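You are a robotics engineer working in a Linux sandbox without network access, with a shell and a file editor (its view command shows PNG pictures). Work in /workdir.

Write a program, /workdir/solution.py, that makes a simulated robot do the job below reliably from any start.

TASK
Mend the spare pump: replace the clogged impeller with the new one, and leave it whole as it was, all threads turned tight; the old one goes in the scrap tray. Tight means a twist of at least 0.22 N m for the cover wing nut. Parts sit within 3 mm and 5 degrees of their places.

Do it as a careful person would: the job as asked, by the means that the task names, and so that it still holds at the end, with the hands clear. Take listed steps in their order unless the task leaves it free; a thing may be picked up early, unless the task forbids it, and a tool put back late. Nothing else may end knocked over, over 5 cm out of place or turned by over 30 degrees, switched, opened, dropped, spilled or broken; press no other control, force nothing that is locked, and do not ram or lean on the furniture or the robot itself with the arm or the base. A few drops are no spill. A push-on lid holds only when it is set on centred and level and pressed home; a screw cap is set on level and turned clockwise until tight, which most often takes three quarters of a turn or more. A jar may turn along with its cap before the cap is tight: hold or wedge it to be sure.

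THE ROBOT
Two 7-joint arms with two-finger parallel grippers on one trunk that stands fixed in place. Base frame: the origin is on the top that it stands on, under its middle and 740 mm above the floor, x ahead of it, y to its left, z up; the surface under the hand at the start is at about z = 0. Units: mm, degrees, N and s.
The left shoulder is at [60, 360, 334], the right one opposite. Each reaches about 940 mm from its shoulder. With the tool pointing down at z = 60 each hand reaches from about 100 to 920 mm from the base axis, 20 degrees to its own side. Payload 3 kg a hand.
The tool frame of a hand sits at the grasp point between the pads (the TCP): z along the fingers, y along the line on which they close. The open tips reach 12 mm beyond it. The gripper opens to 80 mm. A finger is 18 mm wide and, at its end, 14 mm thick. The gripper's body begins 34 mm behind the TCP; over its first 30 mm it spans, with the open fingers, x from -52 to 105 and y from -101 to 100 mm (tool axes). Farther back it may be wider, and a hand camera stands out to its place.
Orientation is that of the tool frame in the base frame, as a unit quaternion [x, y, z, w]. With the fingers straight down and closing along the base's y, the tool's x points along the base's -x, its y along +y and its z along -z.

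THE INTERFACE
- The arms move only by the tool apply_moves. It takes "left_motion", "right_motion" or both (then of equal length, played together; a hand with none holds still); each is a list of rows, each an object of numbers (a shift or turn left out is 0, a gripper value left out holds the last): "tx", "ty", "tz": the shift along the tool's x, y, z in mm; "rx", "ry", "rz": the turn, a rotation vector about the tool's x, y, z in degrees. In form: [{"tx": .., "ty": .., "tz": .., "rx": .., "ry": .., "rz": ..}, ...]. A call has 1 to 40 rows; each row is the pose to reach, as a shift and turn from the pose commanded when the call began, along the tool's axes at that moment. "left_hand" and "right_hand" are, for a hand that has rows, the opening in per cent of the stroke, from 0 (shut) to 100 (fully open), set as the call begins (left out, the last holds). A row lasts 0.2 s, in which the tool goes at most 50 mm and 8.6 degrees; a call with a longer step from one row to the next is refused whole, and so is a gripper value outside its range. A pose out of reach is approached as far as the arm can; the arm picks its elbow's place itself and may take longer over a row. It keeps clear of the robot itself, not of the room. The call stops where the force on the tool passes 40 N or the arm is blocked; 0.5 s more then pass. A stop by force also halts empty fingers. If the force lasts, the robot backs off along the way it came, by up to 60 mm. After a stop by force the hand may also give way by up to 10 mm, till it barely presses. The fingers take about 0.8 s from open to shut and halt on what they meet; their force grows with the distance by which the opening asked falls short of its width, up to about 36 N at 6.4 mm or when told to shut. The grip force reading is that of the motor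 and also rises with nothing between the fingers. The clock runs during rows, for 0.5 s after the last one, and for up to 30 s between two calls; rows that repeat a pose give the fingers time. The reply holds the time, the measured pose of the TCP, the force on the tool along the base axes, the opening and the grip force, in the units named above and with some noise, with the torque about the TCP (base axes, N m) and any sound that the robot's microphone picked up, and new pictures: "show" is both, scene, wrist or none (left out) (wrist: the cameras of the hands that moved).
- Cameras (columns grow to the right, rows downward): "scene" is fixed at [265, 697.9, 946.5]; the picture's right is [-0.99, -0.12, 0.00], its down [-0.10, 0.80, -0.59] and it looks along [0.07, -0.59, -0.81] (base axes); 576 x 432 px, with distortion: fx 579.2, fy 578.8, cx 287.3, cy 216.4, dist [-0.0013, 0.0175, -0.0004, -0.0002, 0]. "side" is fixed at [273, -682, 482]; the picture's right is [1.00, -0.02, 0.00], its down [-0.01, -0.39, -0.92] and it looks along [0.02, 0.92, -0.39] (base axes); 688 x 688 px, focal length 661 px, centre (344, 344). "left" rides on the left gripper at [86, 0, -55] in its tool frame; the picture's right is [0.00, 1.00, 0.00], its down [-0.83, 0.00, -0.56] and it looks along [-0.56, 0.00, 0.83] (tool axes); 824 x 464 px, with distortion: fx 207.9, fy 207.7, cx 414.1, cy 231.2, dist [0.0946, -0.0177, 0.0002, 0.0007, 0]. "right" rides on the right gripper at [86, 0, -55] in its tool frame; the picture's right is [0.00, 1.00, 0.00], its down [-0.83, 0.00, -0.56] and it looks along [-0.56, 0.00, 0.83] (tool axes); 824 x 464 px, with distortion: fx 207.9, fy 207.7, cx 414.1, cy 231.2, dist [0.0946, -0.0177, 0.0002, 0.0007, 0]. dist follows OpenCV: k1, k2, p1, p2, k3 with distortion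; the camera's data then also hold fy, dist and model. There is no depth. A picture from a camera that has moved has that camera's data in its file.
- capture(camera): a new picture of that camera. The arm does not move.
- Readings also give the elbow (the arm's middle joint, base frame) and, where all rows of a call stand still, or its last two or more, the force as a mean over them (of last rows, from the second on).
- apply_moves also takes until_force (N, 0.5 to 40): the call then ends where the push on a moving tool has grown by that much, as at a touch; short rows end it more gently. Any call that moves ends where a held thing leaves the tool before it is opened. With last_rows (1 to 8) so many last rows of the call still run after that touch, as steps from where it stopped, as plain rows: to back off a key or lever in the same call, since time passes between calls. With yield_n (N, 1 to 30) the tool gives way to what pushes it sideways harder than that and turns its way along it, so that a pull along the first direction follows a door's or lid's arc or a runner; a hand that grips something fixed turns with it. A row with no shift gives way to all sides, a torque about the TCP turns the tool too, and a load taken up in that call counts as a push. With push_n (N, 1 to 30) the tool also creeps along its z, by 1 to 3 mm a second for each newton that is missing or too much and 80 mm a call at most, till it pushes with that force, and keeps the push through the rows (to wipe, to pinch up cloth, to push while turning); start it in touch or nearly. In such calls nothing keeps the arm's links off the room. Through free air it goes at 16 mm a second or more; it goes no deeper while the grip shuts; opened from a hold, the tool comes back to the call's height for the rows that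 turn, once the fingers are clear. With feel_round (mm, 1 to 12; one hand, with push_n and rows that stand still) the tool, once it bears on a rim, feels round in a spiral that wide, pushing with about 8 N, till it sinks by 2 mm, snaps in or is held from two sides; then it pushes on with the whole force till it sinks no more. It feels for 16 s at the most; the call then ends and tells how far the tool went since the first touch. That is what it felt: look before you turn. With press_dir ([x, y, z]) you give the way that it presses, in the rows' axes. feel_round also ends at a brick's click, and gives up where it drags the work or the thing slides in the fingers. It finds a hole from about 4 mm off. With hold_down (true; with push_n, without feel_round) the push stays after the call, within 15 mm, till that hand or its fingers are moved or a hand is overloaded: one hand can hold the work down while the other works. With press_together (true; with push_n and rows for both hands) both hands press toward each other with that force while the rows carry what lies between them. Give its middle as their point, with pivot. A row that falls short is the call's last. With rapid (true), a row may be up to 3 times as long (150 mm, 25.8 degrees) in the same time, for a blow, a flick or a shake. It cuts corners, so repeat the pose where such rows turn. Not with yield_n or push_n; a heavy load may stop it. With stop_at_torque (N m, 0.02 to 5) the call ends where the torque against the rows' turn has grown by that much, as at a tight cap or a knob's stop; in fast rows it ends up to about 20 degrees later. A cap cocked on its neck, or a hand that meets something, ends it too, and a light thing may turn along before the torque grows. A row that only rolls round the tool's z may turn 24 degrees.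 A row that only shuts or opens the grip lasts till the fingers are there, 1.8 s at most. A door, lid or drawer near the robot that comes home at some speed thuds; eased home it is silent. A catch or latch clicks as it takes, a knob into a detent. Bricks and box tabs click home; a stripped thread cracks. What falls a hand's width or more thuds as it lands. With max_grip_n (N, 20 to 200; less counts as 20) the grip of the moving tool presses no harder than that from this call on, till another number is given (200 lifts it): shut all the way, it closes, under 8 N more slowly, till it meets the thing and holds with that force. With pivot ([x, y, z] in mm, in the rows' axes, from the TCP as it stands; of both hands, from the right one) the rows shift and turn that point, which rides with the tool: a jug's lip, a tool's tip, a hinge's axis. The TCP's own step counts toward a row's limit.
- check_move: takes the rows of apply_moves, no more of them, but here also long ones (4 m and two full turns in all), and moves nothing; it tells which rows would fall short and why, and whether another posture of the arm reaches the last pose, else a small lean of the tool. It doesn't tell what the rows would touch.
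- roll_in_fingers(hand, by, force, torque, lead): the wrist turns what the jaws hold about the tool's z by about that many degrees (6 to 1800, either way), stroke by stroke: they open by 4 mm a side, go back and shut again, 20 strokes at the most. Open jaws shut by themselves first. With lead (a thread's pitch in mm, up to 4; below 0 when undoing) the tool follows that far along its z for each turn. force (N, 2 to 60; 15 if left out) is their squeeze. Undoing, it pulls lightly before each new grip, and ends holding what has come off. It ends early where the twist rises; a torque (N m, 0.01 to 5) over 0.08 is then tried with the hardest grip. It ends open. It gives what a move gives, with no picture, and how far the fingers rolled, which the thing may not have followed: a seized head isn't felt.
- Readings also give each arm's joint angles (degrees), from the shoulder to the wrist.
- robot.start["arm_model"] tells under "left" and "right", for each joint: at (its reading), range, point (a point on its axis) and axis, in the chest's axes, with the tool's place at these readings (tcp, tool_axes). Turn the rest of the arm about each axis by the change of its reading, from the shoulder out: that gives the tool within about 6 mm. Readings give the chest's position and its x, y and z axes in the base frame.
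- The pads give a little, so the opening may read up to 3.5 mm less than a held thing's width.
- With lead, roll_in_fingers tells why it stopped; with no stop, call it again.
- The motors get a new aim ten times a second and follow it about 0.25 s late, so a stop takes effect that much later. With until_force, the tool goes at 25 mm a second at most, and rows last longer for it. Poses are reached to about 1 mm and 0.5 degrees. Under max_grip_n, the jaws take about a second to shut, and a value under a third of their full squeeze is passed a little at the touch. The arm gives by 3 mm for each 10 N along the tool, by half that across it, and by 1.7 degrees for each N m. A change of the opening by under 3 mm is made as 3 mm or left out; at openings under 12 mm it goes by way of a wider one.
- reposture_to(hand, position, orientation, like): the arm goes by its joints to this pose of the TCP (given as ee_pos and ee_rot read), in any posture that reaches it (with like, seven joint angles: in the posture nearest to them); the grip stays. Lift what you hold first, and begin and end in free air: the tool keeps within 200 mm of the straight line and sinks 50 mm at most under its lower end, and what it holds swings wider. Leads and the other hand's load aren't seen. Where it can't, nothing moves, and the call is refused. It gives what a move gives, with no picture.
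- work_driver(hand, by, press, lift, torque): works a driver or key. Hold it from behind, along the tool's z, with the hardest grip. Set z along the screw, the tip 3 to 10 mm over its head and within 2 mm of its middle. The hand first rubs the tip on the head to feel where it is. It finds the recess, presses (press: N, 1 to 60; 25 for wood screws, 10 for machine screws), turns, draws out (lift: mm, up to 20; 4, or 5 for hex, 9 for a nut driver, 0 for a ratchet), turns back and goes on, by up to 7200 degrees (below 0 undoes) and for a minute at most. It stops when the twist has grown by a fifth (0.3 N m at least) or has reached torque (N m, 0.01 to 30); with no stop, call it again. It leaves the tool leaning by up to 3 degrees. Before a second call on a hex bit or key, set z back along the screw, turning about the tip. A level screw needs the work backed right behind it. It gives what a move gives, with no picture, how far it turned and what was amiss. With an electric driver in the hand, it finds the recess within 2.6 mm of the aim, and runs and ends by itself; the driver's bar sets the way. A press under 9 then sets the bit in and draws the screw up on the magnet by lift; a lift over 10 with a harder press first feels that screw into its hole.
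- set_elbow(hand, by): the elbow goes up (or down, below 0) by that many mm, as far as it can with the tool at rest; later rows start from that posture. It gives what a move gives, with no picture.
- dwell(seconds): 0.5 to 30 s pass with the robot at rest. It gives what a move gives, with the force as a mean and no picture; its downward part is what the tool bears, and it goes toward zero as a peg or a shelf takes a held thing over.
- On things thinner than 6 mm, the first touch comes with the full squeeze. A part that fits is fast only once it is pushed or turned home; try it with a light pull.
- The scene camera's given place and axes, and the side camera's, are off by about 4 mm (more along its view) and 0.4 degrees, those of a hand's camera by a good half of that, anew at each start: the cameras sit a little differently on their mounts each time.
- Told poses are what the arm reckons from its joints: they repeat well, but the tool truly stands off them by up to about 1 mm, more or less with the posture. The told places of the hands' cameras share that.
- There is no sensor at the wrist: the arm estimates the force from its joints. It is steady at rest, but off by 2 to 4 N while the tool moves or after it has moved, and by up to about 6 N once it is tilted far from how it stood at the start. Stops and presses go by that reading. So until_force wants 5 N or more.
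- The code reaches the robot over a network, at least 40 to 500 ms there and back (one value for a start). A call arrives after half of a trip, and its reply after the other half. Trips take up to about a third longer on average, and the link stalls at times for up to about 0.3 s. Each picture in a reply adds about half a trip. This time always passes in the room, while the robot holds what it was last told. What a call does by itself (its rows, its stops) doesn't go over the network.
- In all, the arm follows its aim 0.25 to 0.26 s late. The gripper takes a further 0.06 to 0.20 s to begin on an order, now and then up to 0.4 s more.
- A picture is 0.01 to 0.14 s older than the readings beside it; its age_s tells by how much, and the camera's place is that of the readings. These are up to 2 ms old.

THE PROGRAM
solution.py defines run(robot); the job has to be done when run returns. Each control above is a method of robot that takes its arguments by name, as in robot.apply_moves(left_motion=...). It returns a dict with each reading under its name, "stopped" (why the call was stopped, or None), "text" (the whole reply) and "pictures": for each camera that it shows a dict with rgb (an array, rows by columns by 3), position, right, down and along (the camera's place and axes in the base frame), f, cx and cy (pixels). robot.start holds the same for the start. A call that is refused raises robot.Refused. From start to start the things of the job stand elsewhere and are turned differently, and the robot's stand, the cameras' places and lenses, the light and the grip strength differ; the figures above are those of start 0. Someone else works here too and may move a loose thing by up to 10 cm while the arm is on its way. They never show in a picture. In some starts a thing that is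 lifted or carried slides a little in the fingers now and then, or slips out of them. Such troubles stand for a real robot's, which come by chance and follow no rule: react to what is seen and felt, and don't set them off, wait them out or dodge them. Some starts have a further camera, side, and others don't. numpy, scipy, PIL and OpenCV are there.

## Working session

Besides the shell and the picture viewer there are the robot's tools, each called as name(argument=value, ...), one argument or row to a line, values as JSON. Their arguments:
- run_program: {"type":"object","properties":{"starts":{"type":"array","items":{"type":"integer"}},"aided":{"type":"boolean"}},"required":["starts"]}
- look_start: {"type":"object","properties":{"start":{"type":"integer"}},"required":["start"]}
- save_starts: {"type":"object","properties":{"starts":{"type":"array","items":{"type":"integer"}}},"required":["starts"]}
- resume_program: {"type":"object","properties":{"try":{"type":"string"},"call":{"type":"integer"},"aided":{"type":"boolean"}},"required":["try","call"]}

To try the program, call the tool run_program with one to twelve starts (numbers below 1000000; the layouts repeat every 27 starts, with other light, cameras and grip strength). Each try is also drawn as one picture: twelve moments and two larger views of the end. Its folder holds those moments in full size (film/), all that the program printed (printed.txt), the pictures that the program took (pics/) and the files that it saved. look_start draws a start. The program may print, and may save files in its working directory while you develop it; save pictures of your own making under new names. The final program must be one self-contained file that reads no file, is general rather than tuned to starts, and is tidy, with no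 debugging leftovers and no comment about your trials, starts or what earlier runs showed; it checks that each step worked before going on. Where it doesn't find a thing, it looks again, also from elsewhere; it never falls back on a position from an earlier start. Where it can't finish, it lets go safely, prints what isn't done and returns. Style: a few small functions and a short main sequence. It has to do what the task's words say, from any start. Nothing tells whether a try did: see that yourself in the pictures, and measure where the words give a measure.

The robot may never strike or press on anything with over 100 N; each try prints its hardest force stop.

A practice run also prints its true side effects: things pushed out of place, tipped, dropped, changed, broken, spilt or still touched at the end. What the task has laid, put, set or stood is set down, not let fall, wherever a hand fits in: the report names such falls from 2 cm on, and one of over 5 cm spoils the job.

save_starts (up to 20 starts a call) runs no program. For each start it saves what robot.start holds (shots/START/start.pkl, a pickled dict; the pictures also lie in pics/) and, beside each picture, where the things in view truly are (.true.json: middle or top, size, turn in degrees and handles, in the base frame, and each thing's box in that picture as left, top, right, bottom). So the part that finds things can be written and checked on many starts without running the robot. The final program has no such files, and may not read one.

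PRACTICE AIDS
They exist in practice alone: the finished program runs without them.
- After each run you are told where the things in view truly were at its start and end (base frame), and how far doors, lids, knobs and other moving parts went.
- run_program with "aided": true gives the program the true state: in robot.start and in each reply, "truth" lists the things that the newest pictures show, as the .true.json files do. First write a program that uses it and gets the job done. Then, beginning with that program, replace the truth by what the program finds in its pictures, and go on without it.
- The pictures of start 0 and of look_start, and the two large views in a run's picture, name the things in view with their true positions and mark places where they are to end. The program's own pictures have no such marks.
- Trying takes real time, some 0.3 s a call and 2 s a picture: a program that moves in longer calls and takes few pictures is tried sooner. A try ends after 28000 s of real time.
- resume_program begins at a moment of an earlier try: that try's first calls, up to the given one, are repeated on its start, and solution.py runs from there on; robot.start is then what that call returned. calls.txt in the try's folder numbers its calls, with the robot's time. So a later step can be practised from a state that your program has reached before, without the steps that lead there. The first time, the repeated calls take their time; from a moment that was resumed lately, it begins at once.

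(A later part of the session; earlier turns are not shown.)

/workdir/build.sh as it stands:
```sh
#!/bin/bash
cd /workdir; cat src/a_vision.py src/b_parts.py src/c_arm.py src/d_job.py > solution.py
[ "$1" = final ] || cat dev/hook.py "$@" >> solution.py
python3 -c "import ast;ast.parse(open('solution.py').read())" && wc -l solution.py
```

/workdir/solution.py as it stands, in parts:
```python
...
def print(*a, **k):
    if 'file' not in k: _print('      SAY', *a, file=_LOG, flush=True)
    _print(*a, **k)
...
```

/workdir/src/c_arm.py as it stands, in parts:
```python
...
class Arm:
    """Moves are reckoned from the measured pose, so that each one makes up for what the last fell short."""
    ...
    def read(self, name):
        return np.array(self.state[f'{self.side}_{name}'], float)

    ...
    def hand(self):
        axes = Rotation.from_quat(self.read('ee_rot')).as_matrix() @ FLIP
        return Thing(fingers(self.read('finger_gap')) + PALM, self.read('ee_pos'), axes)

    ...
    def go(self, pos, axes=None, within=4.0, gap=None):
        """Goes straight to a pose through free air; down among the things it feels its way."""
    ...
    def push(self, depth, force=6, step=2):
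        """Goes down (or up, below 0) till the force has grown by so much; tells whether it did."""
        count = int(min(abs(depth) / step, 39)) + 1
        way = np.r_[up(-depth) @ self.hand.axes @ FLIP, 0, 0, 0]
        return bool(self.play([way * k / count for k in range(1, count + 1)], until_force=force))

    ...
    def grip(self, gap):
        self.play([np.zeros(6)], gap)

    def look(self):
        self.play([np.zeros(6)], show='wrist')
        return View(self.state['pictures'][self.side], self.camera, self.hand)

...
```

```bash
cd /workdir && ./build.sh final && cp solution.py dev/solution_047.py && rm -rf dev/src_047 && cp -r src dev/src_047 && grep -n "truth\|open(\|pickle\|import" solution.py; python3 -m pyflakes solution.py 2>&1 | head; sed -n 1,325p solution.py
```

```text
1250 solution.py
6:from functools import cached_property
8:import cv2
9:import numpy as np
10:from scipy import ndimage
11:from scipy.spatial.transform import Rotation
python3.13: No module named pyflakes
"""Mends the spare pump: takes it apart, swaps the impeller and builds it up again.

Every part is a small solid model whose edges are fitted to the pictures of a hand camera.
Lengths are in mm and angles in degrees, in the base frame; a yaw turns anticlockwise seen from above.
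"""
from functools import cached_property

import cv2
import numpy as np
from scipy import ndimage
from scipy.spatial.transform import Rotation


# ---------------------------------------------------------------- solids

def spin(vector):
    """The rotation matrix of a rotation vector."""
    return Rotation.from_rotvec(vector, degrees=True).as_matrix()


def turn(yaw):
    return spin([0, 0, yaw])


def attitude(yaw, lean=0):
    """Axes of a hand that leans round the line on which its fingers close."""
    return turn(yaw) @ spin([0, lean, 0])


def up(z):
    return np.array([0.0, 0.0, z])


def fold(angle, near, period):
    """The angle, shifted by whole periods to lie nearest to another."""
    return near + (angle - near + period / 2) % period - period / 2


def grid(*ranges):
    """All combinations of the values, along a last axis."""
    return np.stack(np.meshgrid(*ranges, indexing='ij'), -1).astype(float)


def line(a, b):
    """Points along a straight edge."""
    return np.linspace(a, b, int(np.clip(np.linalg.norm(b - a) / 2, 1, 25)) + 1)


class Tube:
    """Upright cylinder, hollow if it has a bore. Only sharp solids have edges to look for."""

    def __init__(self, radius, z0, z1, bore=0.0, at=(0, 0), sharp=True):
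        self.radius, self.z0, self.z1, self.bore, self.sharp = radius, z0, z1, bore, sharp
        self.at = np.array([*at, 0.0])

    def holds(self, points, margin):
        r = np.hypot(points[..., 0] - self.at[0], points[..., 1] - self.at[1])
        return ((r < self.radius + margin) & (r >= self.bore - margin * (self.bore > 0))
                & (points[..., 2] > self.z0 - margin) & (points[..., 2] < self.z1 + margin))

    def edges(self, eye):
        curves = []
        for r in filter(None, (self.radius, self.bore)):
            a = np.linspace(0, 2 * np.pi, int(np.clip(3 * r, 20, 90)))
            curves += [self.at + up(z) + r * np.c_[np.cos(a), np.sin(a), 0 * a] for z in (self.z0, self.z1)]
        x, y, _ = eye - self.at
        if np.hypot(x, y) > 1.2 * self.radius:
            for a in np.arctan2(y, x) + np.arccos(self.radius / np.hypot(x, y)) * np.array([-1, 1]):
                foot = self.at + self.radius * np.array([np.cos(a), np.sin(a), 0])
                curves.append(line(foot + up(self.z0), foot + up(self.z1)))
        return curves


class Plate:
    """Convex outline (x, z; anticlockwise), thickened along y and turned about the origin."""

    def __init__(self, outline, y, yaw=0, sharp=True):
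        self.outline, self.y, self.axes, self.sharp = np.array(outline, float), sorted(y), turn(yaw), sharp
        sides = np.roll(self.outline, -1, 0) - self.outline
        self.out = sides[:, ::-1] * [1, -1] / np.linalg.norm(sides, axis=1, keepdims=True)

    def holds(self, points, margin):
        p = points @ self.axes
        inside = (p[..., 1] > self.y[0] - margin) & (p[..., 1] < self.y[1] + margin)
        inside[inside] = (p[inside][:, ::2] @ self.out.T < (self.outline * self.out).sum(1) + margin).all(1)
        return inside

    def edges(self, eye):
        front, back = (np.insert(self.outline, 1, y, axis=1) @ self.axes.T for y in self.y)
        pairs = [*zip(front, back), *zip(front, np.roll(front, 1, 0)), *zip(back, np.roll(back, 1, 0))]
        return [line(a, b) for a, b in pairs]


def box(x, y, z, yaw=0, sharp=True):
    return Plate([(x[0], z[0]), (x[1], z[0]), (x[1], z[1]), (x[0], z[1])], y, yaw, sharp)


class Thing:
    """Solids at a pose."""

    def __init__(self, shape, pos=(0, 0, 0), axes=np.eye(3)):
        self.shape, self.pos, self.axes = shape, np.array(pos, float), axes

    @property
    def yaw(self):
        return np.degrees(np.arctan2(self.axes[1, 0], self.axes[0, 0]))

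    @property
    def tilt(self):
        return np.degrees(np.arccos(np.clip(self.axes[2, 2], -1, 1)))

    def world(self, points):
        return points @ self.axes.T + self.pos

    def local(self, points):
        return (points - self.pos) @ self.axes

    def holds(self, points, margin=0.0):
        """Which points lie inside the thing, or within the margin round it."""
        local = self.local(points)
        return np.any([solid.holds(local, margin) for solid in self.shape], 0)

    def outline(self):
        """Points along all its edges, seen or not."""
        return self.world(np.vstack([curve for solid in self.shape if solid.sharp for curve in solid.edges(up(1))]))

    def edges(self, view, others):
        """Middles and directions of the pieces of edge that the view can see, in the thing's frame."""
        points, ways = [], []
        for solid in filter(lambda s: s.sharp, self.shape):
            curves = solid.edges(self.local(view.eye))
            middle = np.vstack([(c[1:] + c[:-1]) / 2 for c in curves])
            way = np.vstack([np.diff(c, axis=0) for c in curves])
            free = ~np.any([s.holds(middle, 0.3) & (s is not solid) for s in self.shape], 0)
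            points.append(middle[free])
            ways.append(way[free] / np.linalg.norm(way[free], axis=1, keepdims=True))
        points, ways = np.vstack(points), np.vstack(ways)
        world = self.world(points)
        rays = world[:, None] + (view.eye - world)[:, None] * np.linspace(0.06, 0.9, 50)[:, None] ** 2
        keep = view.sees(world) & ~self.holds(rays, -0.25).any(1)
        for other in (view.hand, *others):
            keep[keep] = ~other.holds(rays[keep], 1.0).any(1)
        return points[keep], ways[keep]


def fingers(gap):
    """The fingers at an opening, in the hand's frame: upright at the grasp point, with the camera toward -x."""
    return [box((-10, 10), (side * (gap / 2 + inner), side * (gap / 2 + outer)), z) for side in (1, -1)
            for inner, outer, z in ((0, 15, (-12, 8)), (0, 22, (8, 18)), (4, 29, (18, 34)))]


PALM = [box((-32, 32), (-102, 102), (34, 150))]
BRACKETS = [box((-108, -32), (-18, 18), (34, 110)), box((32, 54), (-30, 30), (40, 110))]


# ---------------------------------------------------------------- seeing

def sample(image, uv):
    """The image's values at these pixel places, and 0 outside it."""
    flat = uv.reshape(-1, 2).astype(np.float32)
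    values = cv2.remap(image, np.resize(flat, (len(flat) // 1000 + 1, 1000, 2)), None, cv2.INTER_LINEAR)
    return values.reshape(-1, *image.shape[2:])[:len(flat)].reshape(uv.shape[:-1] + image.shape[2:])


class Camera:
    """What is learnt about a hand camera: how far it sits off its told pose, and how it shows the bench."""

    def __init__(self):
        self.mount, self.wood = np.zeros(6), None


class View:
    """A picture from a hand camera, with the hand as it stood."""

    def __init__(self, picture, camera, hand):
        self.picture, self.camera, self.hand = picture, camera, hand
        self.told = np.array([picture[k] for k in ('right', 'down', 'along')])
        self.image = cv2.GaussianBlur(picture['rgb'].astype(np.float32) / 255, (0, 0), 0.6)
        if camera.wood is None:
            bench = grid(range(100, 500, 10), range(-350, 350, 10), [0])
            camera.wood = np.median(sample(self.image, self.project(bench[self.sees(bench)])), 0)

    @property
    def eye(self):
        return self.picture['position'] + self.camera.mount[:3] @ self.told

    def local(self, points):
        return (points - self.eye) @ (spin(self.camera.mount[3:]) @ self.told).T

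    def project(self, points):
        """The pixel places of points, through the lens."""
        p, lens = self.local(points), self.picture
        x, y = (p[..., k] / np.maximum(p[..., 2], 1) for k in (0, 1))
        k1, k2, p1, p2, k3 = lens['dist']
        r2 = np.minimum(x * x + y * y, 4.5)
        gain = 1 + r2 * (k1 + r2 * (k2 + r2 * k3))
        return np.stack([lens['cx'] + lens['f'] * (x * gain + 2 * p1 * x * y + p2 * (r2 + 2 * x * x)),
                         lens['cy'] + lens['fy'] * (y * gain + 2 * p2 * x * y + p1 * (r2 + 2 * y * y))], -1)

    def sees(self, points):
        uv = self.project(points)
        return ((uv > 4) & (uv < np.array(self.image.shape[1::-1]) - 5)).all(-1) & (self.local(points)[..., 2] > 20)

    @cached_property
    def colours(self):
        """Masks of the colours that matter, judged against the bench's wood."""
        red, light, blue = np.moveaxis(np.log((self.image + 0.02) / (self.camera.wood + 0.02)), -1, 0)
        red, blue = red - light, blue - light
        rough = cv2.blur(np.abs(light - cv2.blur(light, (7, 7))), (9, 9)) > 0.04
        masks = {'wood': (np.abs(red) < 0.11) & (np.abs(blue) < 0.12) & (light > -0.9) & (light < 0.35),
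                 'teal': (red < -0.3) & (blue > 0.1), 'red': red > 0.35, 'brass': (blue < -0.14) & (red < 0.3),
                 'black': (light < -0.7) & (blue > 0.13) & (red > -0.32),
                 'mud': (red > 0.02) & (red < 0.25) & (np.abs(blue) < 0.14) & rough}
        return {name: mask.astype(np.float32) for name, mask in masks.items()}

    @cached_property
    def unhidden(self):
        """Mask of all that the hand itself doesn't hide."""
        mask = np.ones(self.image.shape[:2], np.float32)
        for solid in self.hand.shape:
            points = Thing([solid], self.hand.pos, self.hand.axes).outline()
            uv = self.project(points[self.local(points)[:, 2] > 20])
            cv2.fillConvexPoly(mask, cv2.convexHull(uv.astype(np.int32)), 0)
        return cv2.erode(mask, np.ones((9, 9)))

    def shows(self, colour, points):
        """For each point: whether it shows the colour, and whether it is in sight at all."""
        uv = self.project(points)
        seen = sample(self.unhidden, uv) * (self.local(points)[..., 2] > 20)
        return sample(self.colours[colour], uv) * seen, seen


def normals(view, points, ways):
    """The directions in the picture across pieces of edge."""
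    along = view.project(points + 0.5 * ways) - view.project(points)
    return along[:, ::-1] * [1, -1] / (np.linalg.norm(along, axis=1, keepdims=True) + 1e-9)


def slide(thing, view, others, span):
    """Shifts the thing over its top to where its edges meet the strongest ones in the picture."""
    points, ways = thing.edges(view, others)
    if len(points):
        points, shifts = thing.world(points), grid(*[np.linspace(-span, span, 19)] * 2, [0]).reshape(-1, 3)
        uv, normal = view.project(points + shifts[:, None]), normals(view, points, ways @ thing.axes.T)
        slope = np.linalg.norm(sample(view.image, uv + normal) - sample(view.image, uv - normal), axis=-1)
        thing.pos = thing.pos + shifts[np.sqrt(slope).mean(1).argmax()]


def match(view, points, ways, reach):
    """For each piece of edge: where the picture has an edge near it, across which way, and how clear."""
    uv, normal = view.project(points), normals(view, points, ways)
    along = normal[:, ::-1] * [-1, 1]
    steps = np.arange(-2 * reach - 1.5, 2 * reach + 1.6, 0.5)
    strip = uv[:, None] + steps[:, None] * normal[:, None]
    profile = sum(sample(view.image, strip + k * along[:, None]) for k in (-1, 0, 1)) / 3
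    slope = np.linalg.norm(profile[:, 2:] - profile[:, :-2], axis=-1)
    left, mid, right = slope[:, :-2], slope[:, 1:-1], slope[:, 2:]
    merit = np.sqrt(mid) * ((mid >= left) & (mid > right)) * np.exp(-0.5 * (steps[2:-2] / reach) ** 2)
    best = np.arange(len(uv)), merit.argmax(1)
    bend = np.minimum(left[best] - 2 * mid[best] + right[best], -1e-6)
    offset = steps[2:-2][best[1]] + 0.25 * np.clip((left[best] - right[best]) / bend, -1, 1)
    clear = np.clip((mid[best] / np.sqrt(profile.mean((1, 2)) + 1e-3) - 0.012) / 0.04, 0, 1) * (merit[best] > 0)
    return uv + offset[:, None] * normal, normal, clear


def fit(thing, views, slack, others=(), frame=np.eye(3), reaches=(4, 2, 1.2, 1), calibrate=False):
    """Moves the thing till its edges lie on those in the views, and returns the share of them that do.

    slack tells how freely it shifts along and turns about the axes of the frame; up to 0.1 it is only play,
    which counts for the score and is then taken back.
    """
    pos, axes, camera = thing.pos, thing.axes, views[0].camera
    x = np.r_[np.zeros(6), camera.mount if calibrate else []]
    sigma = np.maximum(np.r_[slack, 2.5, 2.5, 5, 0.25, 0.25, 0.25][:len(x)], 0.003)

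    def place(x):
        thing.pos, thing.axes = pos + frame @ x[:3], spin(frame @ x[3:6]) @ axes
        if calibrate:
            camera.mount = x[6:]

    def misses(x):
        place(x)
        return np.concatenate([((v.project(thing.world(p)) - uv) * normal).sum(1) for v, p, uv, normal, _ in found])

    for reach in reaches:
        place(x)
        pieces = [(view, *thing.edges(view, others)) for view in views]
        found = [(v, p, *match(v, thing.world(p), w @ thing.axes.T, reach)) for v, p, w in pieces if len(p) > 8]
        if not found:
            return 0.0
        clear = np.concatenate([f[-1] for f in found])
        for scale in (1.0, 0.5, 0.5):
            miss = misses(x)
            weight = np.sqrt(clear / (1 + (miss / (scale * reach)) ** 2))
            slopes = np.array([(misses(x + 0.01 * e) - miss) / 0.01 for e in np.eye(len(x))]).T
            x = x - np.linalg.lstsq(np.vstack([slopes * weight[:, None], np.diag(1 / sigma)]),
                                    np.r_[miss * weight, x / sigma], rcond=None)[0]
    score = np.mean(clear * (np.abs(misses(x)) < 1.0))
    place(x * (sigma > 0.1))
    return score


def blobs(views, part, count=4):
    """The likeliest places on the bench for a part: patches of its colour and size with wood round them."""
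    points = grid(np.arange(-40, 680, 2.5), np.arange(-640, 640, 2.5), [part.level])[:, :, 0]
    shown, seen = np.sum([view.shows(part.colour, points) for view in views], 0)
    share = shown / np.maximum(seen, 1)
    wood = np.max([view.shows('wood', points)[0] for view in views], 0)
    size = part.radius / 2.5
    heat = ndimage.gaussian_filter(share, 0.55 * size) - ndimage.gaussian_filter(share, 1.25 * size)
    peaks = heat == ndimage.maximum_filter(heat, int(2 * size) + 3)
    heat *= ndimage.gaussian_filter(wood, 1.5 * size + 8) ** 2
    peaks &= heat > 0.015
    return points[peaks][np.argsort(-heat[peaks])[:count]] - up(part.level)


def footprint(view, colour, place, height):
    """Middle, yaw and sides (the long one first) of a box of this colour and height at a place."""
    points = place + grid(range(-130, 131, 2), range(-130, 131, 2), [0])[:, :, 0]
    foot, top = (ndimage.binary_fill_holes(view.shows(colour, points + up(z))[0] > 0.5) for z in (0, height))
    labels = ndimage.label(foot & top)[0]
    (x, y), sides, yaw = cv2.minAreaRect(points[labels == labels[65, 65]][:, :2].astype(np.float32))
    return np.array([x, y, 0]), yaw + 90 * (sides[1] > sides[0]), np.sort(sides)[::-1]
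```

run_program(
  starts=[240,241,242,243,244,245,246,247,248,249,250,251],
)

```text
start 240: the program ran to its end; ended at 917 s after 496 calls; force stops 0; side effects: none; picture: runs/047_start240/film.png
truly, at the start (base frame, mm): new impeller middle [112.0, 3.0, 15.0], turned -72.0 degrees; pump cover middle [245.0, 150.0, 106.0], turned -90.0 degrees; cover wing nut middle [245.0, 218.0, 105.0], turned -90.0 degrees; cover wing nut middle [245.0, 82.0, 105.0], turned -90.0 degrees; scrap top [441.0, -77.0, 4.0], turned -120.0 degrees; pump leaflet middle [505.0, 270.0, 133.0], turned -100.0 degrees; scrap tray middle [441.0, -77.0, 14.0], turned -120.0 degrees; spare pump body middle [258.0, 150.0, 53.0], turned -90.0 degrees
truly, at the end (base frame, mm): new impeller middle [245.0, 150.0, 81.0], turned 150.0 degrees; pump cover middle [245.0, 150.0, 106.0], turned -90.0 degrees; shaft cap middle [245.0, 150.0, 105.0], turned -75.0 degrees; cover wing nut middle [245.0, 218.0, 105.0], turned 139.0 degrees; cover wing nut middle [245.0, 82.0, 105.0], turned -42.0 degrees; clogged impeller middle [442.0, -76.0, 19.0], turned -90.0 degrees; scrap top [441.0, -77.0, 4.0], turned -120.0 degrees; spare pump body middle [259.0, 150.0, 53.0], turned -90.0 degrees; pump leaflet middle [505.0, 270.0, 133.0], turned -100.0 degrees; scrap tray middle [441.0, -77.0, 14.0], turned -120.0 degrees; penlight middle [190.0, -210.0, 11.0], turned 1.0 degrees; grease tub middle [30.0, -170.0, 35.0], turned -86.0 degrees

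start 241: the program ran to its end; ended at 848 s after 516 calls; force stops 0; side effects: none; picture: runs/047_start241/film.png
truly, at the start (base frame, mm): new impeller middle [239.0, -28.0, 15.0], turned -1.0 degrees; pump cover middle [295.0, -200.0, 106.0], turned -90.0 degrees; cover wing nut middle [295.0, -132.0, 105.0], turned -90.0 degrees; cover wing nut middle [295.0, -268.0, 105.0], turned -90.0 degrees; scrap top [484.0, -371.0, 4.0], turned -88.0 degrees; scrap tray middle [484.0, -371.0, 14.0], turned -88.0 degrees; penlight middle [240.0, -560.0, 11.0], turned 1.0 degrees; pump leaflet middle [670.0, -173.0, 133.0], turned -88.0 degrees; spare pump body middle [309.0, -200.0, 53.0], turned -90.0 degrees
truly, at the end (base frame, mm): new impeller middle [295.0, -199.0, 81.0], turned -30.0 degrees; pump cover middle [295.0, -199.0, 106.0], turned -89.0 degrees; cover wing nut middle [295.0, -132.0, 105.0], turned 124.0 degrees; cover wing nut middle [295.0, -268.0, 105.0], turned 134.0 degrees; clogged impeller middle [470.0, -349.0, 19.0], turned -15.0 degrees; scrap top [484.0, -371.0, 4.0], turned -88.0 degrees; spare pump body middle [308.0, -200.0, 53.0], turned -90.0 degrees; scrap tray middle [484.0, -371.0, 14.0], turned -88.0 degrees; penlight middle [240.0, -560.0, 11.0], turned 1.0 degrees; grease tub middle [80.0, -520.0, 35.0], turned -86.0 degrees; pump leaflet middle [670.0, -173.0, 133.0], turned -88.0 degrees

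start 242: the program ran to its end; ended at 865 s after 490 calls; force stops 0; side effects: none; picture: runs/047_start242/film.png
truly, at the start (base frame, mm): new impeller middle [154.0, 6.0, 15.0], turned 111.0 degrees; pump cover middle [295.0, 150.0, 106.0], turned -90.0 degrees; cover wing nut middle [295.0, 218.0, 105.0], turned -90.0 degrees; cover wing nut middle [295.0, 82.0, 105.0], turned -90.0 degrees; scrap top [328.0, -53.0, 4.0], turned -109.0 degrees; pump leaflet middle [619.0, 269.0, 133.0], turned -93.0 degrees; scrap tray middle [328.0, -53.0, 14.0], turned -109.0 degrees
truly, at the end (base frame, mm): new impeller middle [294.0, 150.0, 81.0], turned 29.0 degrees; pump cover middle [295.0, 150.0, 106.0], turned -90.0 degrees; shaft cap middle [295.0, 150.0, 105.0], turned -90.0 degrees; cover wing nut middle [295.0, 218.0, 105.0], turned 134.0 degrees; cover wing nut middle [295.0, 82.0, 105.0], turned -44.0 degrees; clogged impeller middle [329.0, -53.0, 19.0], turned -75.0 degrees; scrap top [328.0, -53.0, 4.0], turned -109.0 degrees; spare pump body middle [308.0, 150.0, 53.0], turned -90.0 degrees; scrap tray middle [328.0, -53.0, 14.0], turned -109.0 degrees; penlight middle [240.0, -210.0, 11.0], turned 1.0 degrees; grease tub middle [80.0, -170.0, 35.0], turned -86.0 degrees; pump leaflet middle [619.0, 269.0, 133.0], turned -93.0 degrees

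start 243: the program ran to its end; ended at 967 s after 514 calls; force stops 0; side effects: none; picture: runs/047_start243/film.png
truly, at the start (base frame, mm): new impeller middle [138.0, -53.0, 15.0], turned -27.0 degrees; pump cover middle [245.0, 150.0, 106.0], turned -90.0 degrees; cover wing nut middle [245.0, 218.0, 105.0], turned -90.0 degrees; cover wing nut middle [245.0, 82.0, 105.0], turned -90.0 degrees; scrap top [307.0, -58.0, 4.0], turned -76.0 degrees; pump leaflet middle [567.0, 267.0, 133.0], turned -73.0 degrees; scrap tray middle [307.0, -58.0, 14.0], turned -76.0 degrees; spare pump body middle [258.0, 150.0, 53.0], turned -90.0 degrees
truly, at the end (base frame, mm): new impeller middle [244.0, 150.0, 81.0], turned -90.0 degrees; pump cover middle [245.0, 150.0, 106.0], turned -90.0 degrees; shaft cap middle [245.0, 150.0, 105.0], turned -102.0 degrees; cover wing nut middle [245.0, 218.0, 105.0], turned 139.0 degrees; cover wing nut middle [245.0, 82.0, 105.0], turned -47.0 degrees; clogged impeller middle [307.0, -59.0, 19.0], turned -105.0 degrees; scrap top [307.0, -58.0, 4.0], turned -76.0 degrees; spare pump body middle [258.0, 150.0, 53.0], turned -90.0 degrees; scrap tray middle [307.0, -58.0, 14.0], turned -76.0 degrees; penlight middle [190.0, -210.0, 11.0], turned 1.0 degrees; grease tub middle [30.0, -170.0, 35.0], turned -86.0 degrees; pump leaflet middle [567.0, 267.0, 133.0], turned -73.0 degrees

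start 244: the program ran to its end; ended at 1026 s after 513 calls; force stops 0; side effects: none; picture: runs/047_start244/film.png
truly, at the start (base frame, mm): new impeller middle [124.0, 36.0, 15.0], turned 54.0 degrees; pump cover middle [295.0, 200.0, 106.0], turned -90.0 degrees; shaft cap middle [295.0, 200.0, 105.0], turned -90.0 degrees; cover wing nut middle [295.0, 268.0, 105.0], turned -90.0 degrees; cover wing nut middle [295.0, 132.0, 105.0], turned -90.0 degrees; scrap top [438.0, -15.0, 4.0], turned -92.0 degrees; pump leaflet middle [622.0, 198.0, 133.0], turned -91.0 degrees; scrap tray middle [438.0, -15.0, 14.0], turned -92.0 degrees
truly, at the end (base frame, mm): new impeller middle [295.0, 201.0, 81.0], turned -32.0 degrees; pump cover middle [294.0, 201.0, 106.0], turned -91.0 degrees; shaft cap middle [294.0, 201.0, 105.0], turned -89.0 degrees; cover wing nut middle [296.0, 269.0, 105.0], turned 112.0 degrees; cover wing nut middle [293.0, 133.0, 105.0], turned -67.0 degrees; clogged impeller middle [440.0, -15.0, 19.0], turned -130.0 degrees; scrap top [438.0, -15.0, 4.0], turned -92.0 degrees; spare pump body middle [308.0, 201.0, 53.0], turned -91.0 degrees; scrap tray middle [438.0, -15.0, 14.0], turned -92.0 degrees; pump leaflet middle [622.0, 198.0, 133.0], turned -91.0 degrees; penlight middle [240.0, -160.0, 11.0], turned 1.0 degrees; grease tub middle [80.0, -120.0, 35.0], turned -86.0 degrees

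start 245: the program ran to its end; ended at 940 s after 538 calls; force stops 0; side effects: none; picture: runs/047_start245/film.png
truly, at the start (base frame, mm): new impeller middle [139.0, -84.0, 15.0], turned -174.0 degrees; pump cover middle [195.0, 150.0, 106.0], turned -90.0 degrees; shaft cap middle [195.0, 150.0, 105.0], turned -90.0 degrees; cover wing nut middle [195.0, 218.0, 105.0], turned -90.0 degrees; cover wing nut middle [195.0, 82.0, 105.0], turned -90.0 degrees; scrap top [260.0, -103.0, 4.0], turned -92.0 degrees; pump leaflet middle [522.0, 96.0, 133.0], turned -98.0 degrees
truly, at the end (base frame, mm): new impeller middle [195.0, 150.0, 81.0], turned -91.0 degrees; pump cover middle [195.0, 151.0, 106.0], turned -90.0 degrees; shaft cap middle [195.0, 150.0, 105.0], turned -83.0 degrees; cover wing nut middle [195.0, 218.0, 105.0], turned -50.0 degrees; cover wing nut middle [195.0, 82.0, 105.0], turned -49.0 degrees; clogged impeller middle [260.0, -103.0, 19.0], turned -120.0 degrees; scrap top [260.0, -103.0, 4.0], turned -92.0 degrees; spare pump body middle [208.0, 150.0, 53.0], turned -90.0 degrees; scrap tray middle [260.0, -103.0, 14.0], turned -92.0 degrees; pump leaflet middle [522.0, 96.0, 133.0], turned -98.0 degrees; penlight middle [140.0, -210.0, 11.0], turned 1.0 degrees; grease tub middle [-20.0, -170.0, 35.0], turned -86.0 degrees
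Trouble: the wing nut is not where it was

start 246: the program ran to its end; ended at 939 s after 476 calls; force stops 0; side effects: none; picture: runs/047_start246/film.png
truly, at the start (base frame, mm): new impeller middle [223.0, -60.0, 15.0], turned -81.0 degrees; pump cover middle [295.0, 150.0, 106.0], turned -90.0 degrees; shaft cap middle [295.0, 150.0, 105.0], turned -90.0 degrees; cover wing nut middle [295.0, 218.0, 105.0], turned -90.0 degrees; cover wing nut middle [295.0, 82.0, 105.0], turned -90.0 degrees; scrap top [427.0, -68.0, 4.0], turned -85.0 degrees; pump leaflet middle [648.0, 115.0, 133.0], turned -84.0 degrees; scrap tray middle [427.0, -68.0, 14.0], turned -85.0 degrees; spare pump body middle [308.0, 150.0, 53.0], turned -90.0 degrees
truly, at the end (base frame, mm): new impeller middle [295.0, 150.0, 81.0], turned -90.0 degrees; pump cover middle [295.0, 150.0, 106.0], turned -90.0 degrees; shaft cap middle [295.0, 150.0, 105.0], turned -80.0 degrees; cover wing nut middle [295.0, 218.0, 105.0], turned -40.0 degrees; cover wing nut middle [295.0, 82.0, 105.0], turned -51.0 degrees; clogged impeller middle [428.0, -68.0, 19.0], turned -135.0 degrees; scrap top [428.0, -68.0, 4.0], turned -85.0 degrees; spare pump body middle [308.0, 150.0, 53.0], turned -90.0 degrees; scrap tray middle [428.0, -68.0, 14.0], turned -85.0 degrees; pump leaflet middle [648.0, 115.0, 133.0], turned -84.0 degrees; penlight middle [240.0, -210.0, 11.0], turned 1.0 degrees; grease tub middle [80.0, -170.0, 35.0], turned -86.0 degrees
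Trouble: the shaft cap is not where it was

start 247: the program ran to its end; ended at 1019 s after 797 calls; force stops 0; side effects: none; picture: runs/047_start247/film.png
truly, at the start (base frame, mm): new impeller middle [218.0, 48.0, 15.0], turned -136.0 degrees; pump cover middle [245.0, 200.0, 106.0], turned -90.0 degrees; shaft cap middle [245.0, 200.0, 105.0], turned -90.0 degrees; cover wing nut middle [245.0, 268.0, 105.0], turned -90.0 degrees; cover wing nut middle [245.0, 132.0, 105.0], turned -90.0 degrees; scrap top [345.0, -30.0, 4.0], turned -90.0 degrees; pump leaflet middle [577.0, 207.0, 133.0], turned -75.0 degrees
truly, at the end (base frame, mm): new impeller middle [245.0, 200.0, 81.0], turned -150.0 degrees; pump cover middle [245.0, 200.0, 106.0], turned -90.0 degrees; shaft cap middle [245.0, 200.0, 106.0], turned -90.0 degrees; cover wing nut middle [245.0, 268.0, 105.0], turned -55.0 degrees; cover wing nut middle [245.0, 132.0, 105.0], turned -46.0 degrees; clogged impeller middle [346.0, -29.0, 19.0], turned -60.0 degrees; scrap top [345.0, -30.0, 4.0], turned -90.0 degrees; spare pump body middle [258.0, 200.0, 53.0], turned -90.0 degrees; scrap tray middle [345.0, -30.0, 14.0], turned -90.0 degrees; pump leaflet middle [577.0, 207.0, 133.0], turned -75.0 degrees; penlight middle [190.0, -160.0, 11.0], turned 1.0 degrees; grease tub middle [30.0, -120.0, 35.0], turned -86.0 degrees
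Trouble: a part slipped out of the fingers
Trouble: a part slipped out of the fingers
Trouble: the right arm can't get at the place

start 248: the program ran to its end; ended at 870 s after 492 calls; force stops 0; side effects: none; picture: runs/047_start248/film.png
truly, at the start (base frame, mm): new impeller middle [239.0, 53.0, 15.0], turned 13.0 degrees; pump cover middle [295.0, 200.0, 106.0], turned -90.0 degrees; shaft cap middle [295.0, 200.0, 105.0], turned -90.0 degrees; cover wing nut middle [295.0, 268.0, 105.0], turned -90.0 degrees; cover wing nut middle [295.0, 132.0, 105.0], turned -90.0 degrees; scrap top [409.0, -72.0, 4.0], turned -106.0 degrees; pump leaflet middle [532.0, 278.0, 133.0], turned -94.0 degrees; scrap tray middle [409.0, -72.0, 14.0], turned -106.0 degrees; spare pump body middle [308.0, 200.0, 53.0], turned -90.0 degrees
truly, at the end (base frame, mm): new impeller middle [294.0, 200.0, 81.0], turned 30.0 degrees; pump cover middle [295.0, 201.0, 106.0], turned -90.0 degrees; shaft cap middle [295.0, 200.0, 105.0], turned -109.0 degrees; cover wing nut middle [295.0, 268.0, 105.0], turned 132.0 degrees; cover wing nut middle [295.0, 132.0, 105.0], turned -46.0 degrees; clogged impeller middle [410.0, -71.0, 19.0], turned -76.0 degrees; scrap top [409.0, -72.0, 4.0], turned -106.0 degrees; spare pump body middle [308.0, 200.0, 53.0], turned -90.0 degrees; pump leaflet middle [532.0, 278.0, 133.0], turned -94.0 degrees; scrap tray middle [409.0, -72.0, 14.0], turned -106.0 degrees; penlight middle [240.0, -160.0, 11.0], turned 1.0 degrees; grease tub middle [80.0, -120.0, 35.0], turned -86.0 degrees

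start 249: the program ran to its end; ended at 886 s after 494 calls; force stops 0; side effects: none; picture: runs/047_start249/film.png
truly, at the start (base frame, mm): new impeller middle [248.0, 4.0, 15.0], turned -107.0 degrees; pump cover middle [295.0, 200.0, 106.0], turned -90.0 degrees; shaft cap middle [295.0, 200.0, 105.0], turned -90.0 degrees; cover wing nut middle [295.0, 268.0, 105.0], turned -90.0 degrees; cover wing nut middle [295.0, 132.0, 105.0], turned -90.0 degrees; scrap top [472.0, -35.0, 4.0], turned -76.0 degrees; pump leaflet middle [579.0, 325.0, 133.0], turned -92.0 degrees; scrap tray middle [472.0, -35.0, 14.0], turned -76.0 degrees; spare pump body middle [308.0, 200.0, 53.0], turned -90.0 degrees
truly, at the end (base frame, mm): new impeller middle [295.0, 200.0, 81.0], turned -90.0 degrees; pump cover middle [295.0, 199.0, 106.0], turned -90.0 degrees; shaft cap middle [295.0, 199.0, 105.0], turned 89.0 degrees; cover wing nut middle [295.0, 267.0, 105.0], turned 132.0 degrees; cover wing nut middle [295.0, 131.0, 105.0], turned -45.0 degrees; clogged impeller middle [474.0, -35.0, 19.0], turned -105.0 degrees; scrap top [472.0, -35.0, 4.0], turned -76.0 degrees; spare pump body middle [308.0, 199.0, 53.0], turned -90.0 degrees; scrap tray middle [472.0, -35.0, 14.0], turned -76.0 degrees; pump leaflet middle [579.0, 325.0, 133.0], turned -92.0 degrees; penlight middle [240.0, -160.0, 11.0], turned 1.0 degrees; grease tub middle [80.0, -120.0, 35.0], turned -86.0 degrees
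Trouble: a part slipped out of the fingers
Trouble: the shaft cap lies the other way round

start 250: the program ran to its end; ended at 1026 s after 612 calls; force stops 0; side effects: none; picture: runs/047_start250/film.png
truly, at the start (base frame, mm): new impeller middle [119.0, -11.0, 15.0], turned -34.0 degrees; pump cover middle [195.0, 200.0, 106.0], turned -90.0 degrees; shaft cap middle [195.0, 200.0, 105.0], turned -90.0 degrees; cover wing nut middle [195.0, 268.0, 105.0], turned -90.0 degrees; cover wing nut middle [195.0, 132.0, 105.0], turned -90.0 degrees; scrap top [272.0, 10.0, 4.0], turned -96.0 degrees; pump leaflet middle [557.0, 267.0, 133.0], turned -79.0 degrees
truly, at the end (base frame, mm): new impeller middle [195.0, 201.0, 81.0], turned -151.0 degrees; pump cover middle [195.0, 201.0, 106.0], turned -90.0 degrees; shaft cap middle [195.0, 200.0, 105.0], turned -71.0 degrees; cover wing nut middle [195.0, 268.0, 105.0], turned -29.0 degrees; cover wing nut middle [195.0, 132.0, 105.0], turned -44.0 degrees; clogged impeller middle [272.0, 11.0, 19.0], turned -90.0 degrees; scrap top [272.0, 10.0, 4.0], turned -96.0 degrees; spare pump body middle [208.0, 200.0, 53.0], turned -90.0 degrees; scrap tray middle [272.0, 10.0, 14.0], turned -96.0 degrees; penlight middle [140.0, -160.0, 11.0], turned 1.0 degrees; grease tub middle [-20.0, -120.0, 35.0], turned -86.0 degrees; pump leaflet middle [557.0, 267.0, 133.0], turned -79.0 degrees
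Trouble: a part slipped out of the fingers
Trouble: the shaft cap is not where it was
Trouble: the right arm can't reach [195. 268. 314.]

start 251: the program ran to its end; ended at 890 s after 484 calls; force stops 0; side effects: none; picture: runs/047_start251/film.png
truly, at the start (base frame, mm): new impeller middle [237.0, 45.0, 15.0], turned 10.0 degrees; pump cover middle [295.0, 200.0, 106.0], turned -90.0 degrees; shaft cap middle [295.0, 200.0, 105.0], turned -90.0 degrees; cover wing nut middle [295.0, 268.0, 105.0], turned -90.0 degrees; cover wing nut middle [295.0, 132.0, 105.0], turned -90.0 degrees; scrap top [403.0, -17.0, 4.0], turned -86.0 degrees; pump leaflet middle [604.0, 201.0, 133.0], turned -91.0 degrees; scrap tray middle [403.0, -17.0, 14.0], turned -86.0 degrees; spare pump body middle [308.0, 200.0, 53.0], turned -90.0 degrees
truly, at the end (base frame, mm): new impeller middle [295.0, 200.0, 81.0], turned 30.0 degrees; pump cover middle [295.0, 200.0, 106.0], turned -90.0 degrees; shaft cap middle [295.0, 200.0, 105.0], turned -86.0 degrees; cover wing nut middle [295.0, 268.0, 105.0], turned 131.0 degrees; cover wing nut middle [294.0, 132.0, 105.0], turned -47.0 degrees; clogged impeller middle [404.0, -16.0, 19.0], turned -119.0 degrees; scrap top [403.0, -17.0, 4.0], turned -86.0 degrees; spare pump body middle [308.0, 200.0, 53.0], turned -90.0 degrees; scrap tray middle [403.0, -17.0, 14.0], turned -86.0 degrees; pump leaflet middle [604.0, 201.0, 133.0], turned -91.0 degrees; penlight middle [240.0, -160.0, 11.0], turned 1.0 degrees; grease tub middle [80.0, -120.0, 35.0], turned -86.0 degrees
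Trouble: the wing nut is not where it was
```

```bash
cd /workdir; for s in 241 247 249 250; do echo == $s; ls runs/047_start$s/pics | wc -l; grep -n -i "snap\|pop\|thud\|left the\|crack" runs/047_start$s/calls.txt | cut -c1-220 | head -12; done; head -c 1500 runs/047_start247/calls.txt; ls runs/047_start247/pics | tail -5; ls runs/047_start247/film
```

```text
== 241
172
== 247
202
== 249
178
== 250
198
1 0.8 s apply_moves
2 1.6 s apply_moves
3 4.7 s apply_moves
4 7.7 s apply_moves
5 8.4 s apply_moves
6 9.3 s apply_moves
7 15.4 s reposture_to
8 16.2 s apply_moves
9 16.3 s check_move
10 18.8 s apply_moves
11 19.6 s reposture_to
12 19.8 s check_move
13 21.6 s apply_moves
14 22.3 s apply_moves
15 24.3 s check_move
16 25.0 s apply_moves
17 25.8 s apply_moves
18 26.0 s check_move
19 28.8 s apply_moves
20 29.6 s apply_moves
21 29.7 s check_move
22 32.3 s apply_moves
23 33.1 s apply_moves
24 33.2 s check_move
25 36.0 s apply_moves
26 36.8 s apply_moves
27 37.4 s check_move
28 40.0 s apply_moves
29 40.8 s apply_moves
30 41.1 s check_move
31 42.8 s apply_moves
32 43.5 s apply_moves
33 44.3 s check_move
34 44.3 s check_move
35 46.1 s apply_moves
36 47.9 s apply_moves
37 48.8 s apply_moves
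38 49.9 s check_move
39 51.1 s apply_moves
40 51.9 s apply_moves
41 52.9 s apply_moves
42 54.5 s apply_moves
43 55.3 s apply_moves
44 56.3 s apply_moves
45 57.3 s apply_moves
46 58.3 s apply_moves
47 60.0 s apply_moves
48 61.8 s apply_moves
49 62.6 s apply_moves
50 62.7 s check_move
51 62.7 s check_move
52 63.5 s apply_moves
53 65.7 s apply_moves
54 67.5 s apply_moves
55 68.2 s apply_moves
56 70.2 s apply_moves
57 72.0 s apply_moves
58 88.4 s apply_moves
59 103.3 s apply_moves
60 118.8 s apply_moves
61 119.6 s apply_moves
62 120.3 s apply_moves
63 120.4 s check_move
64 121.2 s apply_moves
65 122.5 s apply_moves
66 124.3 s apply_moves
67 125.0 s apply_moves
68 126.2 s check_move
69 127.0 s apply_moves812_right.png
817_right.json
817_right.png
820_right.json
820_right.png
00_0s.png
01_41s.png
02_63s.png
03_134s.png
04_173s.png
05_253s.png
06_321s.png
07_447s.png
08_560s.png
09_781s.png
10_919s.png
11_1019s.png
```

View /workdir/runs/047_start247/film.png

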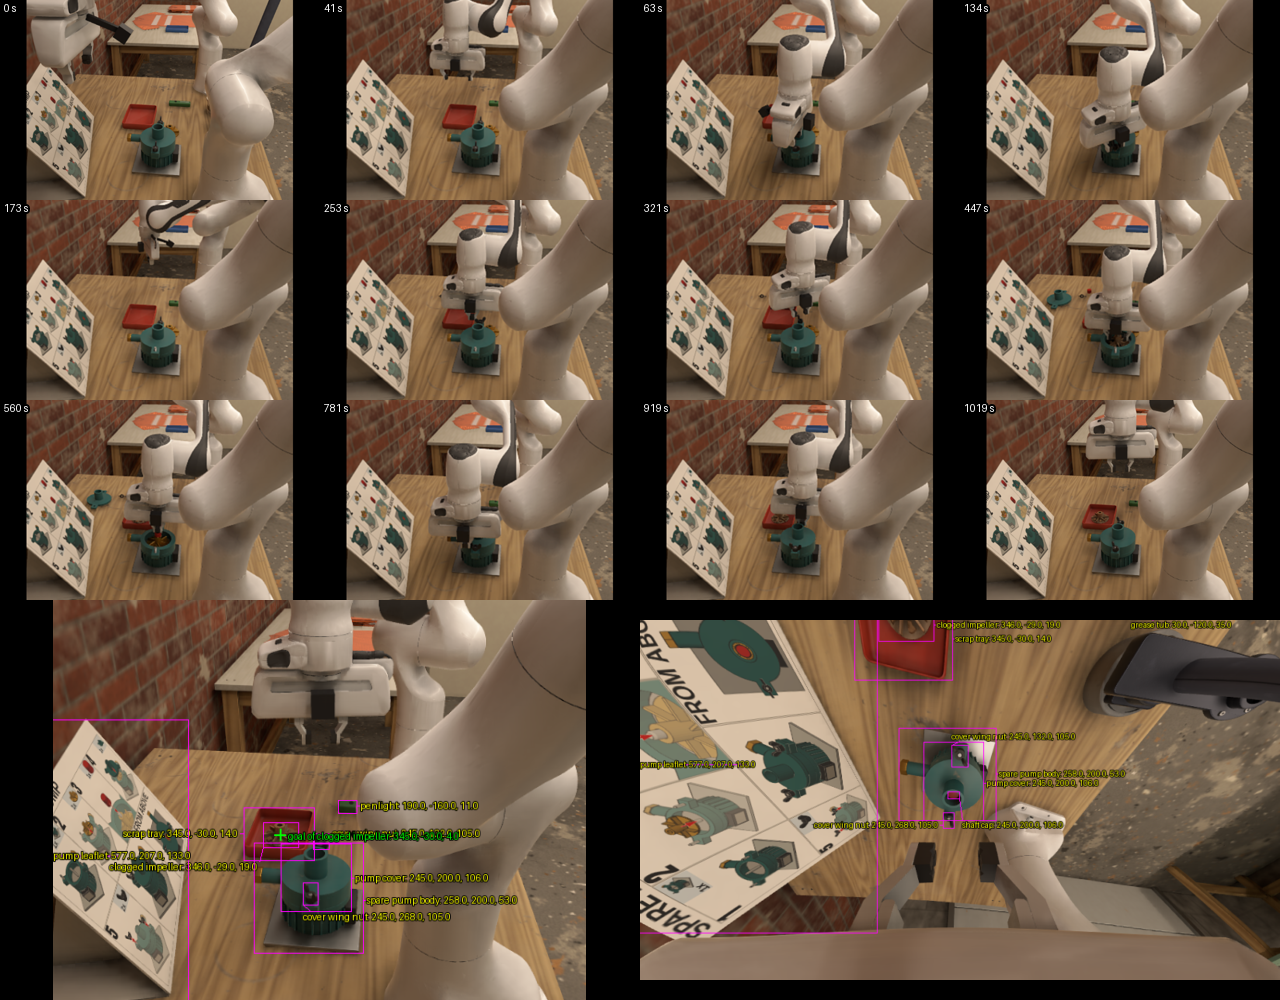

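```bash
cd /workdir && awk '$2>540 && $2<625' runs/047_start247/calls.txt | paste -sd' ' | sed 's/apply_moves//g; s/ s / /g'; ls runs/047_start247/pics | grep png | paste -sd' ' | sed 's/_right.png//g'; cat runs/047_start247/pics/820_right.json | head -c 600; ls runs/047_start241/pics | grep png | tail -30 | paste -sd' '; grep -n "snap" runs/046_start*/log.txt | head -3 | cut -c1-260; grep -h "FIT shaft cap" runs/046_start*/log.txt | grep " 9[5-9]\.\| 97\. " | awk '{print $0}' | tail -12 | cut -c1-150
```

```text
330 540.2  331 542.2  332 542.2 check_move 333 544.0  334 545.7 reposture_to 335 547.6  336 554.1  337 554.9  338 556.7  339 560.4  340 561.3  341 562.6  342 563.4  343 563.6 check_move 344 565.0  345 568.1  346 569.2  347 570.0  348 570.5 check_move 349 576.0  350 576.8  351 577.8  352 579.7  353 580.5  354 581.5  355 582.5  356 584.2  357 586.4  358 589.5  359 597.0  360 597.7  361 599.6  362 600.6  363 601.5  364 602.5  365 603.5  366 607.2  367 608.2  368 609.0  369 609.8  370 610.5  371 612.1 check_move 372 612.9  373 615.9  374 616.7  375 617.1 check_move 376 618.4  377 624.4 
000_left.png 000 000_scene.png 000_side.png 006_left.png 007 017 020 024 027 031 034 038 044 047 051 065 081 087 091 105 109 120 123 131 137 148 153 156 159 170 184 189 193 203 215 221 224 233 238 242 244 248 258 263 267 270 273 281 287 291 294 296 299 312 317 322 325 328 332 338 345 349 353 356 363 376 382 387 390 393 401 411 415 419 422 437 440 444 447 662 669 673 676 680 683 692 704 724 728 731 734 744 757 770 775 780 784 812 817 820
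{"position": [330.6, 126.6, 163.0], "right": [-0.0725, -0.9974, -0.0022], "down": [-0.8284, 0.059, 0.5569], "along": [-0.5553, 0.0423, -0.8306], "f": 207.9, "cx": 414.1, "cy": 231.2, "fy": 207.7, "dist": [0.0946, -0.0177, 0.0002, 0.0007, 0], "model": "radial", "age_s": 0.023}328_left.png 332_left.png 336_left.png 339_left.png 348_left.png 358_left.png 363_left.png 368_left.png 371_left.png 374_left.png 380_left.png 390_left.png 394_left.png 397_left.png 400_left.png 410_left.png 424_left.png 438_left.png 443_left.png 446_left.png 449_left.png 458_left.png 471_left.png 484_left.png 489_left.png 494_left.png 497_left.png 531_left.png 536_left.png 540_left.png
runs/046_start115/log.txt:390:#338 761.7 press_on>push p=[195.2, 200.0, 125.5] y=89.8 t=0.2 F=[-0.8, 1.0, 1.0] Mz=0.04 gap=0.0 q3=11 ['heard: snap', 'stopped in row 14 (right hand): TOUCH']
runs/046_start161/log.txt:313:#273 588.7 press_on>push p=[294.9, 149.4, 125.2] y=90.3 t=0.1 F=[0.3, 1.0, 0.2] Mz=-0.03 gap=0.0 q3=21 ['heard: snap', 'stopped in row 14 (right hand): TOUCH']
runs/046_start162/log.txt:321:#280 573.1 press_on>push p=[244.3, 149.7, 125.0] y=90.2 t=0.3 F=[-0.5, 0.8, 2.6] Mz=-0.01 gap=0.0 q3=29 ['heard: snap', 'stopped in row 14 (right hand): TOUCH']
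      FIT shaft cap q=0.97 n=2 at [194.6 200.3  98.4] yaw=1.9 tilt=0.0 err=[-0.4  0.3  0.4] eyaw=-0 tilt=0
      FIT shaft cap q=1.00 n=2 at [194.5 200.2  97.2] yaw=-16.5 tilt=0.0 err=[-0.5  0.2  0.2] eyaw=0 tilt=0
      FIT shaft cap q=0.90 n=2 at [194.3 199.6  97.1] yaw=-9.5 tilt=0.0 err=[-0.7 -0.4  0.1] eyaw=-0 tilt=0
      FIT shaft cap q=0.90 n=0 at [194.4 199.6  97.1] yaw=-16.6 tilt=0.0 err=[-0.6 -0.4  0.1] eyaw=0 tilt=0
      FIT shaft cap q=0.86 n=0 at [194.3 199.6  96.6] yaw=-16.5 tilt=0.0 err=[-0.7 -0.4 -0.4] eyaw=0 tilt=0
      FIT shaft cap q=0.97 n=2 at [194.6 199.6  96.9] yaw=-5.3 tilt=0.0 err=[-0.4 -0.4 -0.1] eyaw=-0 tilt=0
      FIT shaft cap q=0.95 n=2 at [194.5 199.6  96.9] yaw=-4.8 tilt=0.0 err=[-0.5 -0.4 -0.1] eyaw=0 tilt=0
      FIT shaft cap q=0.93 n=2 at [195.  199.4  96.9] yaw=4.8 tilt=0.0 err=[ 0.  -0.6 -0.1] eyaw=-0 tilt=0
      FIT shaft cap q=0.96 n=0 at [195.  199.4  96.7] yaw=2.8 tilt=0.0 err=[-0.  -0.6 -0.3] eyaw=-0 tilt=0
      FIT shaft cap q=0.93 n=0 at [195.  199.3  96.5] yaw=-4.4 tilt=0.0 err=[ 0.  -0.7 -0.5] eyaw=-0 tilt=0
      FIT shaft cap q=0.97 n=2 at [195.1 199.1  98.3] yaw=0.0 tilt=0.0 err=[ 0.1 -0.9  0.3] eyaw=0 tilt=0
      FIT shaft cap q=0.98 n=2 at [195.3 199.3  97.1] yaw=-2.0 tilt=0.0 err=[ 0.3 -0.7  0.1] eyaw=0 tilt=0
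```

```bash
cd /workdir && cat src/a_vision.py src/b_parts.py src/c_arm.py > solution.py && cat >> solution.py <<'E'

def run(robot):
    def tell(tag):
        t = robot.check_move(right_motion=[{'tx': 0.0}])['truth']
        print(tag, [{k: v for k, v in p.items() if k in ('centre', 'foot_top_z', 'tilt')} for p in t if 'cap' in p['name'] or 'new' in p['name']])
    arm = Arm(robot, 'right')
    print(robot.start['text'][-300:], arm.hand.pos)
    arm.look(); tell('before')
    arm.go(np.r_[245, 200, 140.], gap=40)
    arm.go(np.r_[245, 200, 110.], within=0.8)
    arm.grip(0)
    print('gap', arm.read('finger_gap'), arm.read('force'))
    print('stopped', arm.push(-8, 7, 1), arm.hand.pos, arm.read('force'), repr(arm.heard))
    arm.grip(40); arm.look(); tell('after')
E
```

```text
(no output)
```

resume_program(
  try="047_start247",
  call=369,
  aided=true,
)

```text
start 247: the program ran to its end; ended at 620 s after 9 calls; force stops 0; side effects: none; picture: runs/048_start247/film.png
truly, at the start (base frame, mm): new impeller middle [218.0, 48.0, 15.0], turned -136.0 degrees; pump cover middle [245.0, 200.0, 106.0], turned -90.0 degrees; shaft cap middle [245.0, 200.0, 105.0], turned -90.0 degrees; cover wing nut middle [245.0, 268.0, 105.0], turned -90.0 degrees; cover wing nut middle [245.0, 132.0, 105.0], turned -90.0 degrees; scrap top [345.0, -30.0, 4.0], turned -90.0 degrees; pump leaflet middle [577.0, 207.0, 133.0], turned -75.0 degrees
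truly, at the end (base frame, mm): new impeller middle [245.0, 200.0, 81.0], turned -150.0 degrees; pump cover middle [244.0, 200.0, 106.0], turned -90.0 degrees; shaft cap middle [245.0, 200.0, 106.0], turned -90.0 degrees; cover wing nut middle [463.0, -206.0, 7.0], turned 178.0 degrees; cover wing nut middle [400.0, -160.0, 11.0], turned -83.0 degrees; clogged impeller middle [346.0, -29.0, 19.0], turned -60.0 degrees; scrap top [345.0, -30.0, 4.0], turned -90.0 degrees; spare pump body middle [258.0, 200.0, 53.0], turned -90.0 degrees; scrap tray middle [345.0, -30.0, 14.0], turned -90.0 degrees; pump leaflet middle [577.0, 207.0, 133.0], turned -75.0 degrees; penlight middle [190.0, -160.0, 11.0], turned 1.0 degrees; grease tub middle [30.0, -120.0, 35.0], turned -86.0 degrees
r_gap: 64.1
right_gripper_force: 0.0
right_joint angles: [58.7, 20.6, 13.5, 117.9, -6.8, 42.5, -13.3]
right_elbow: [140.1, -191.0, 602.0]
right joints allow a turn about the tool's z of: [140.0, -230.0]
chest position: [0.1, 0.1, 334.0]
chest axes: [[1.0, 0.0, 0.0], [0.0, 1.0, 0.0], [0.0, 0.0, 1.0]] [244.3 201.1 164.4]
before [{'centre': [245.0, 200.0, 81.0], 'tilt': 0, 'foot_top_z': [66.0, 96.0]}, {'centre': [245.0, 200.0, 106.0], 'tilt': 0, 'foot_top_z': [98.0, 114.0]}]
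gap 38.1 [-2.7 -1.3  1.2]
stopped False [244.5 200.  118.7] [-2.3 -1.1 -5.5] ''
after [{'centre': [245.0, 200.0, 81.0], 'tilt': 0, 'foot_top_z': [66.0, 96.0]}, {'centre': [245.0, 200.0, 106.0], 'tilt': 0, 'foot_top_z': [98.0, 114.0]}]
```

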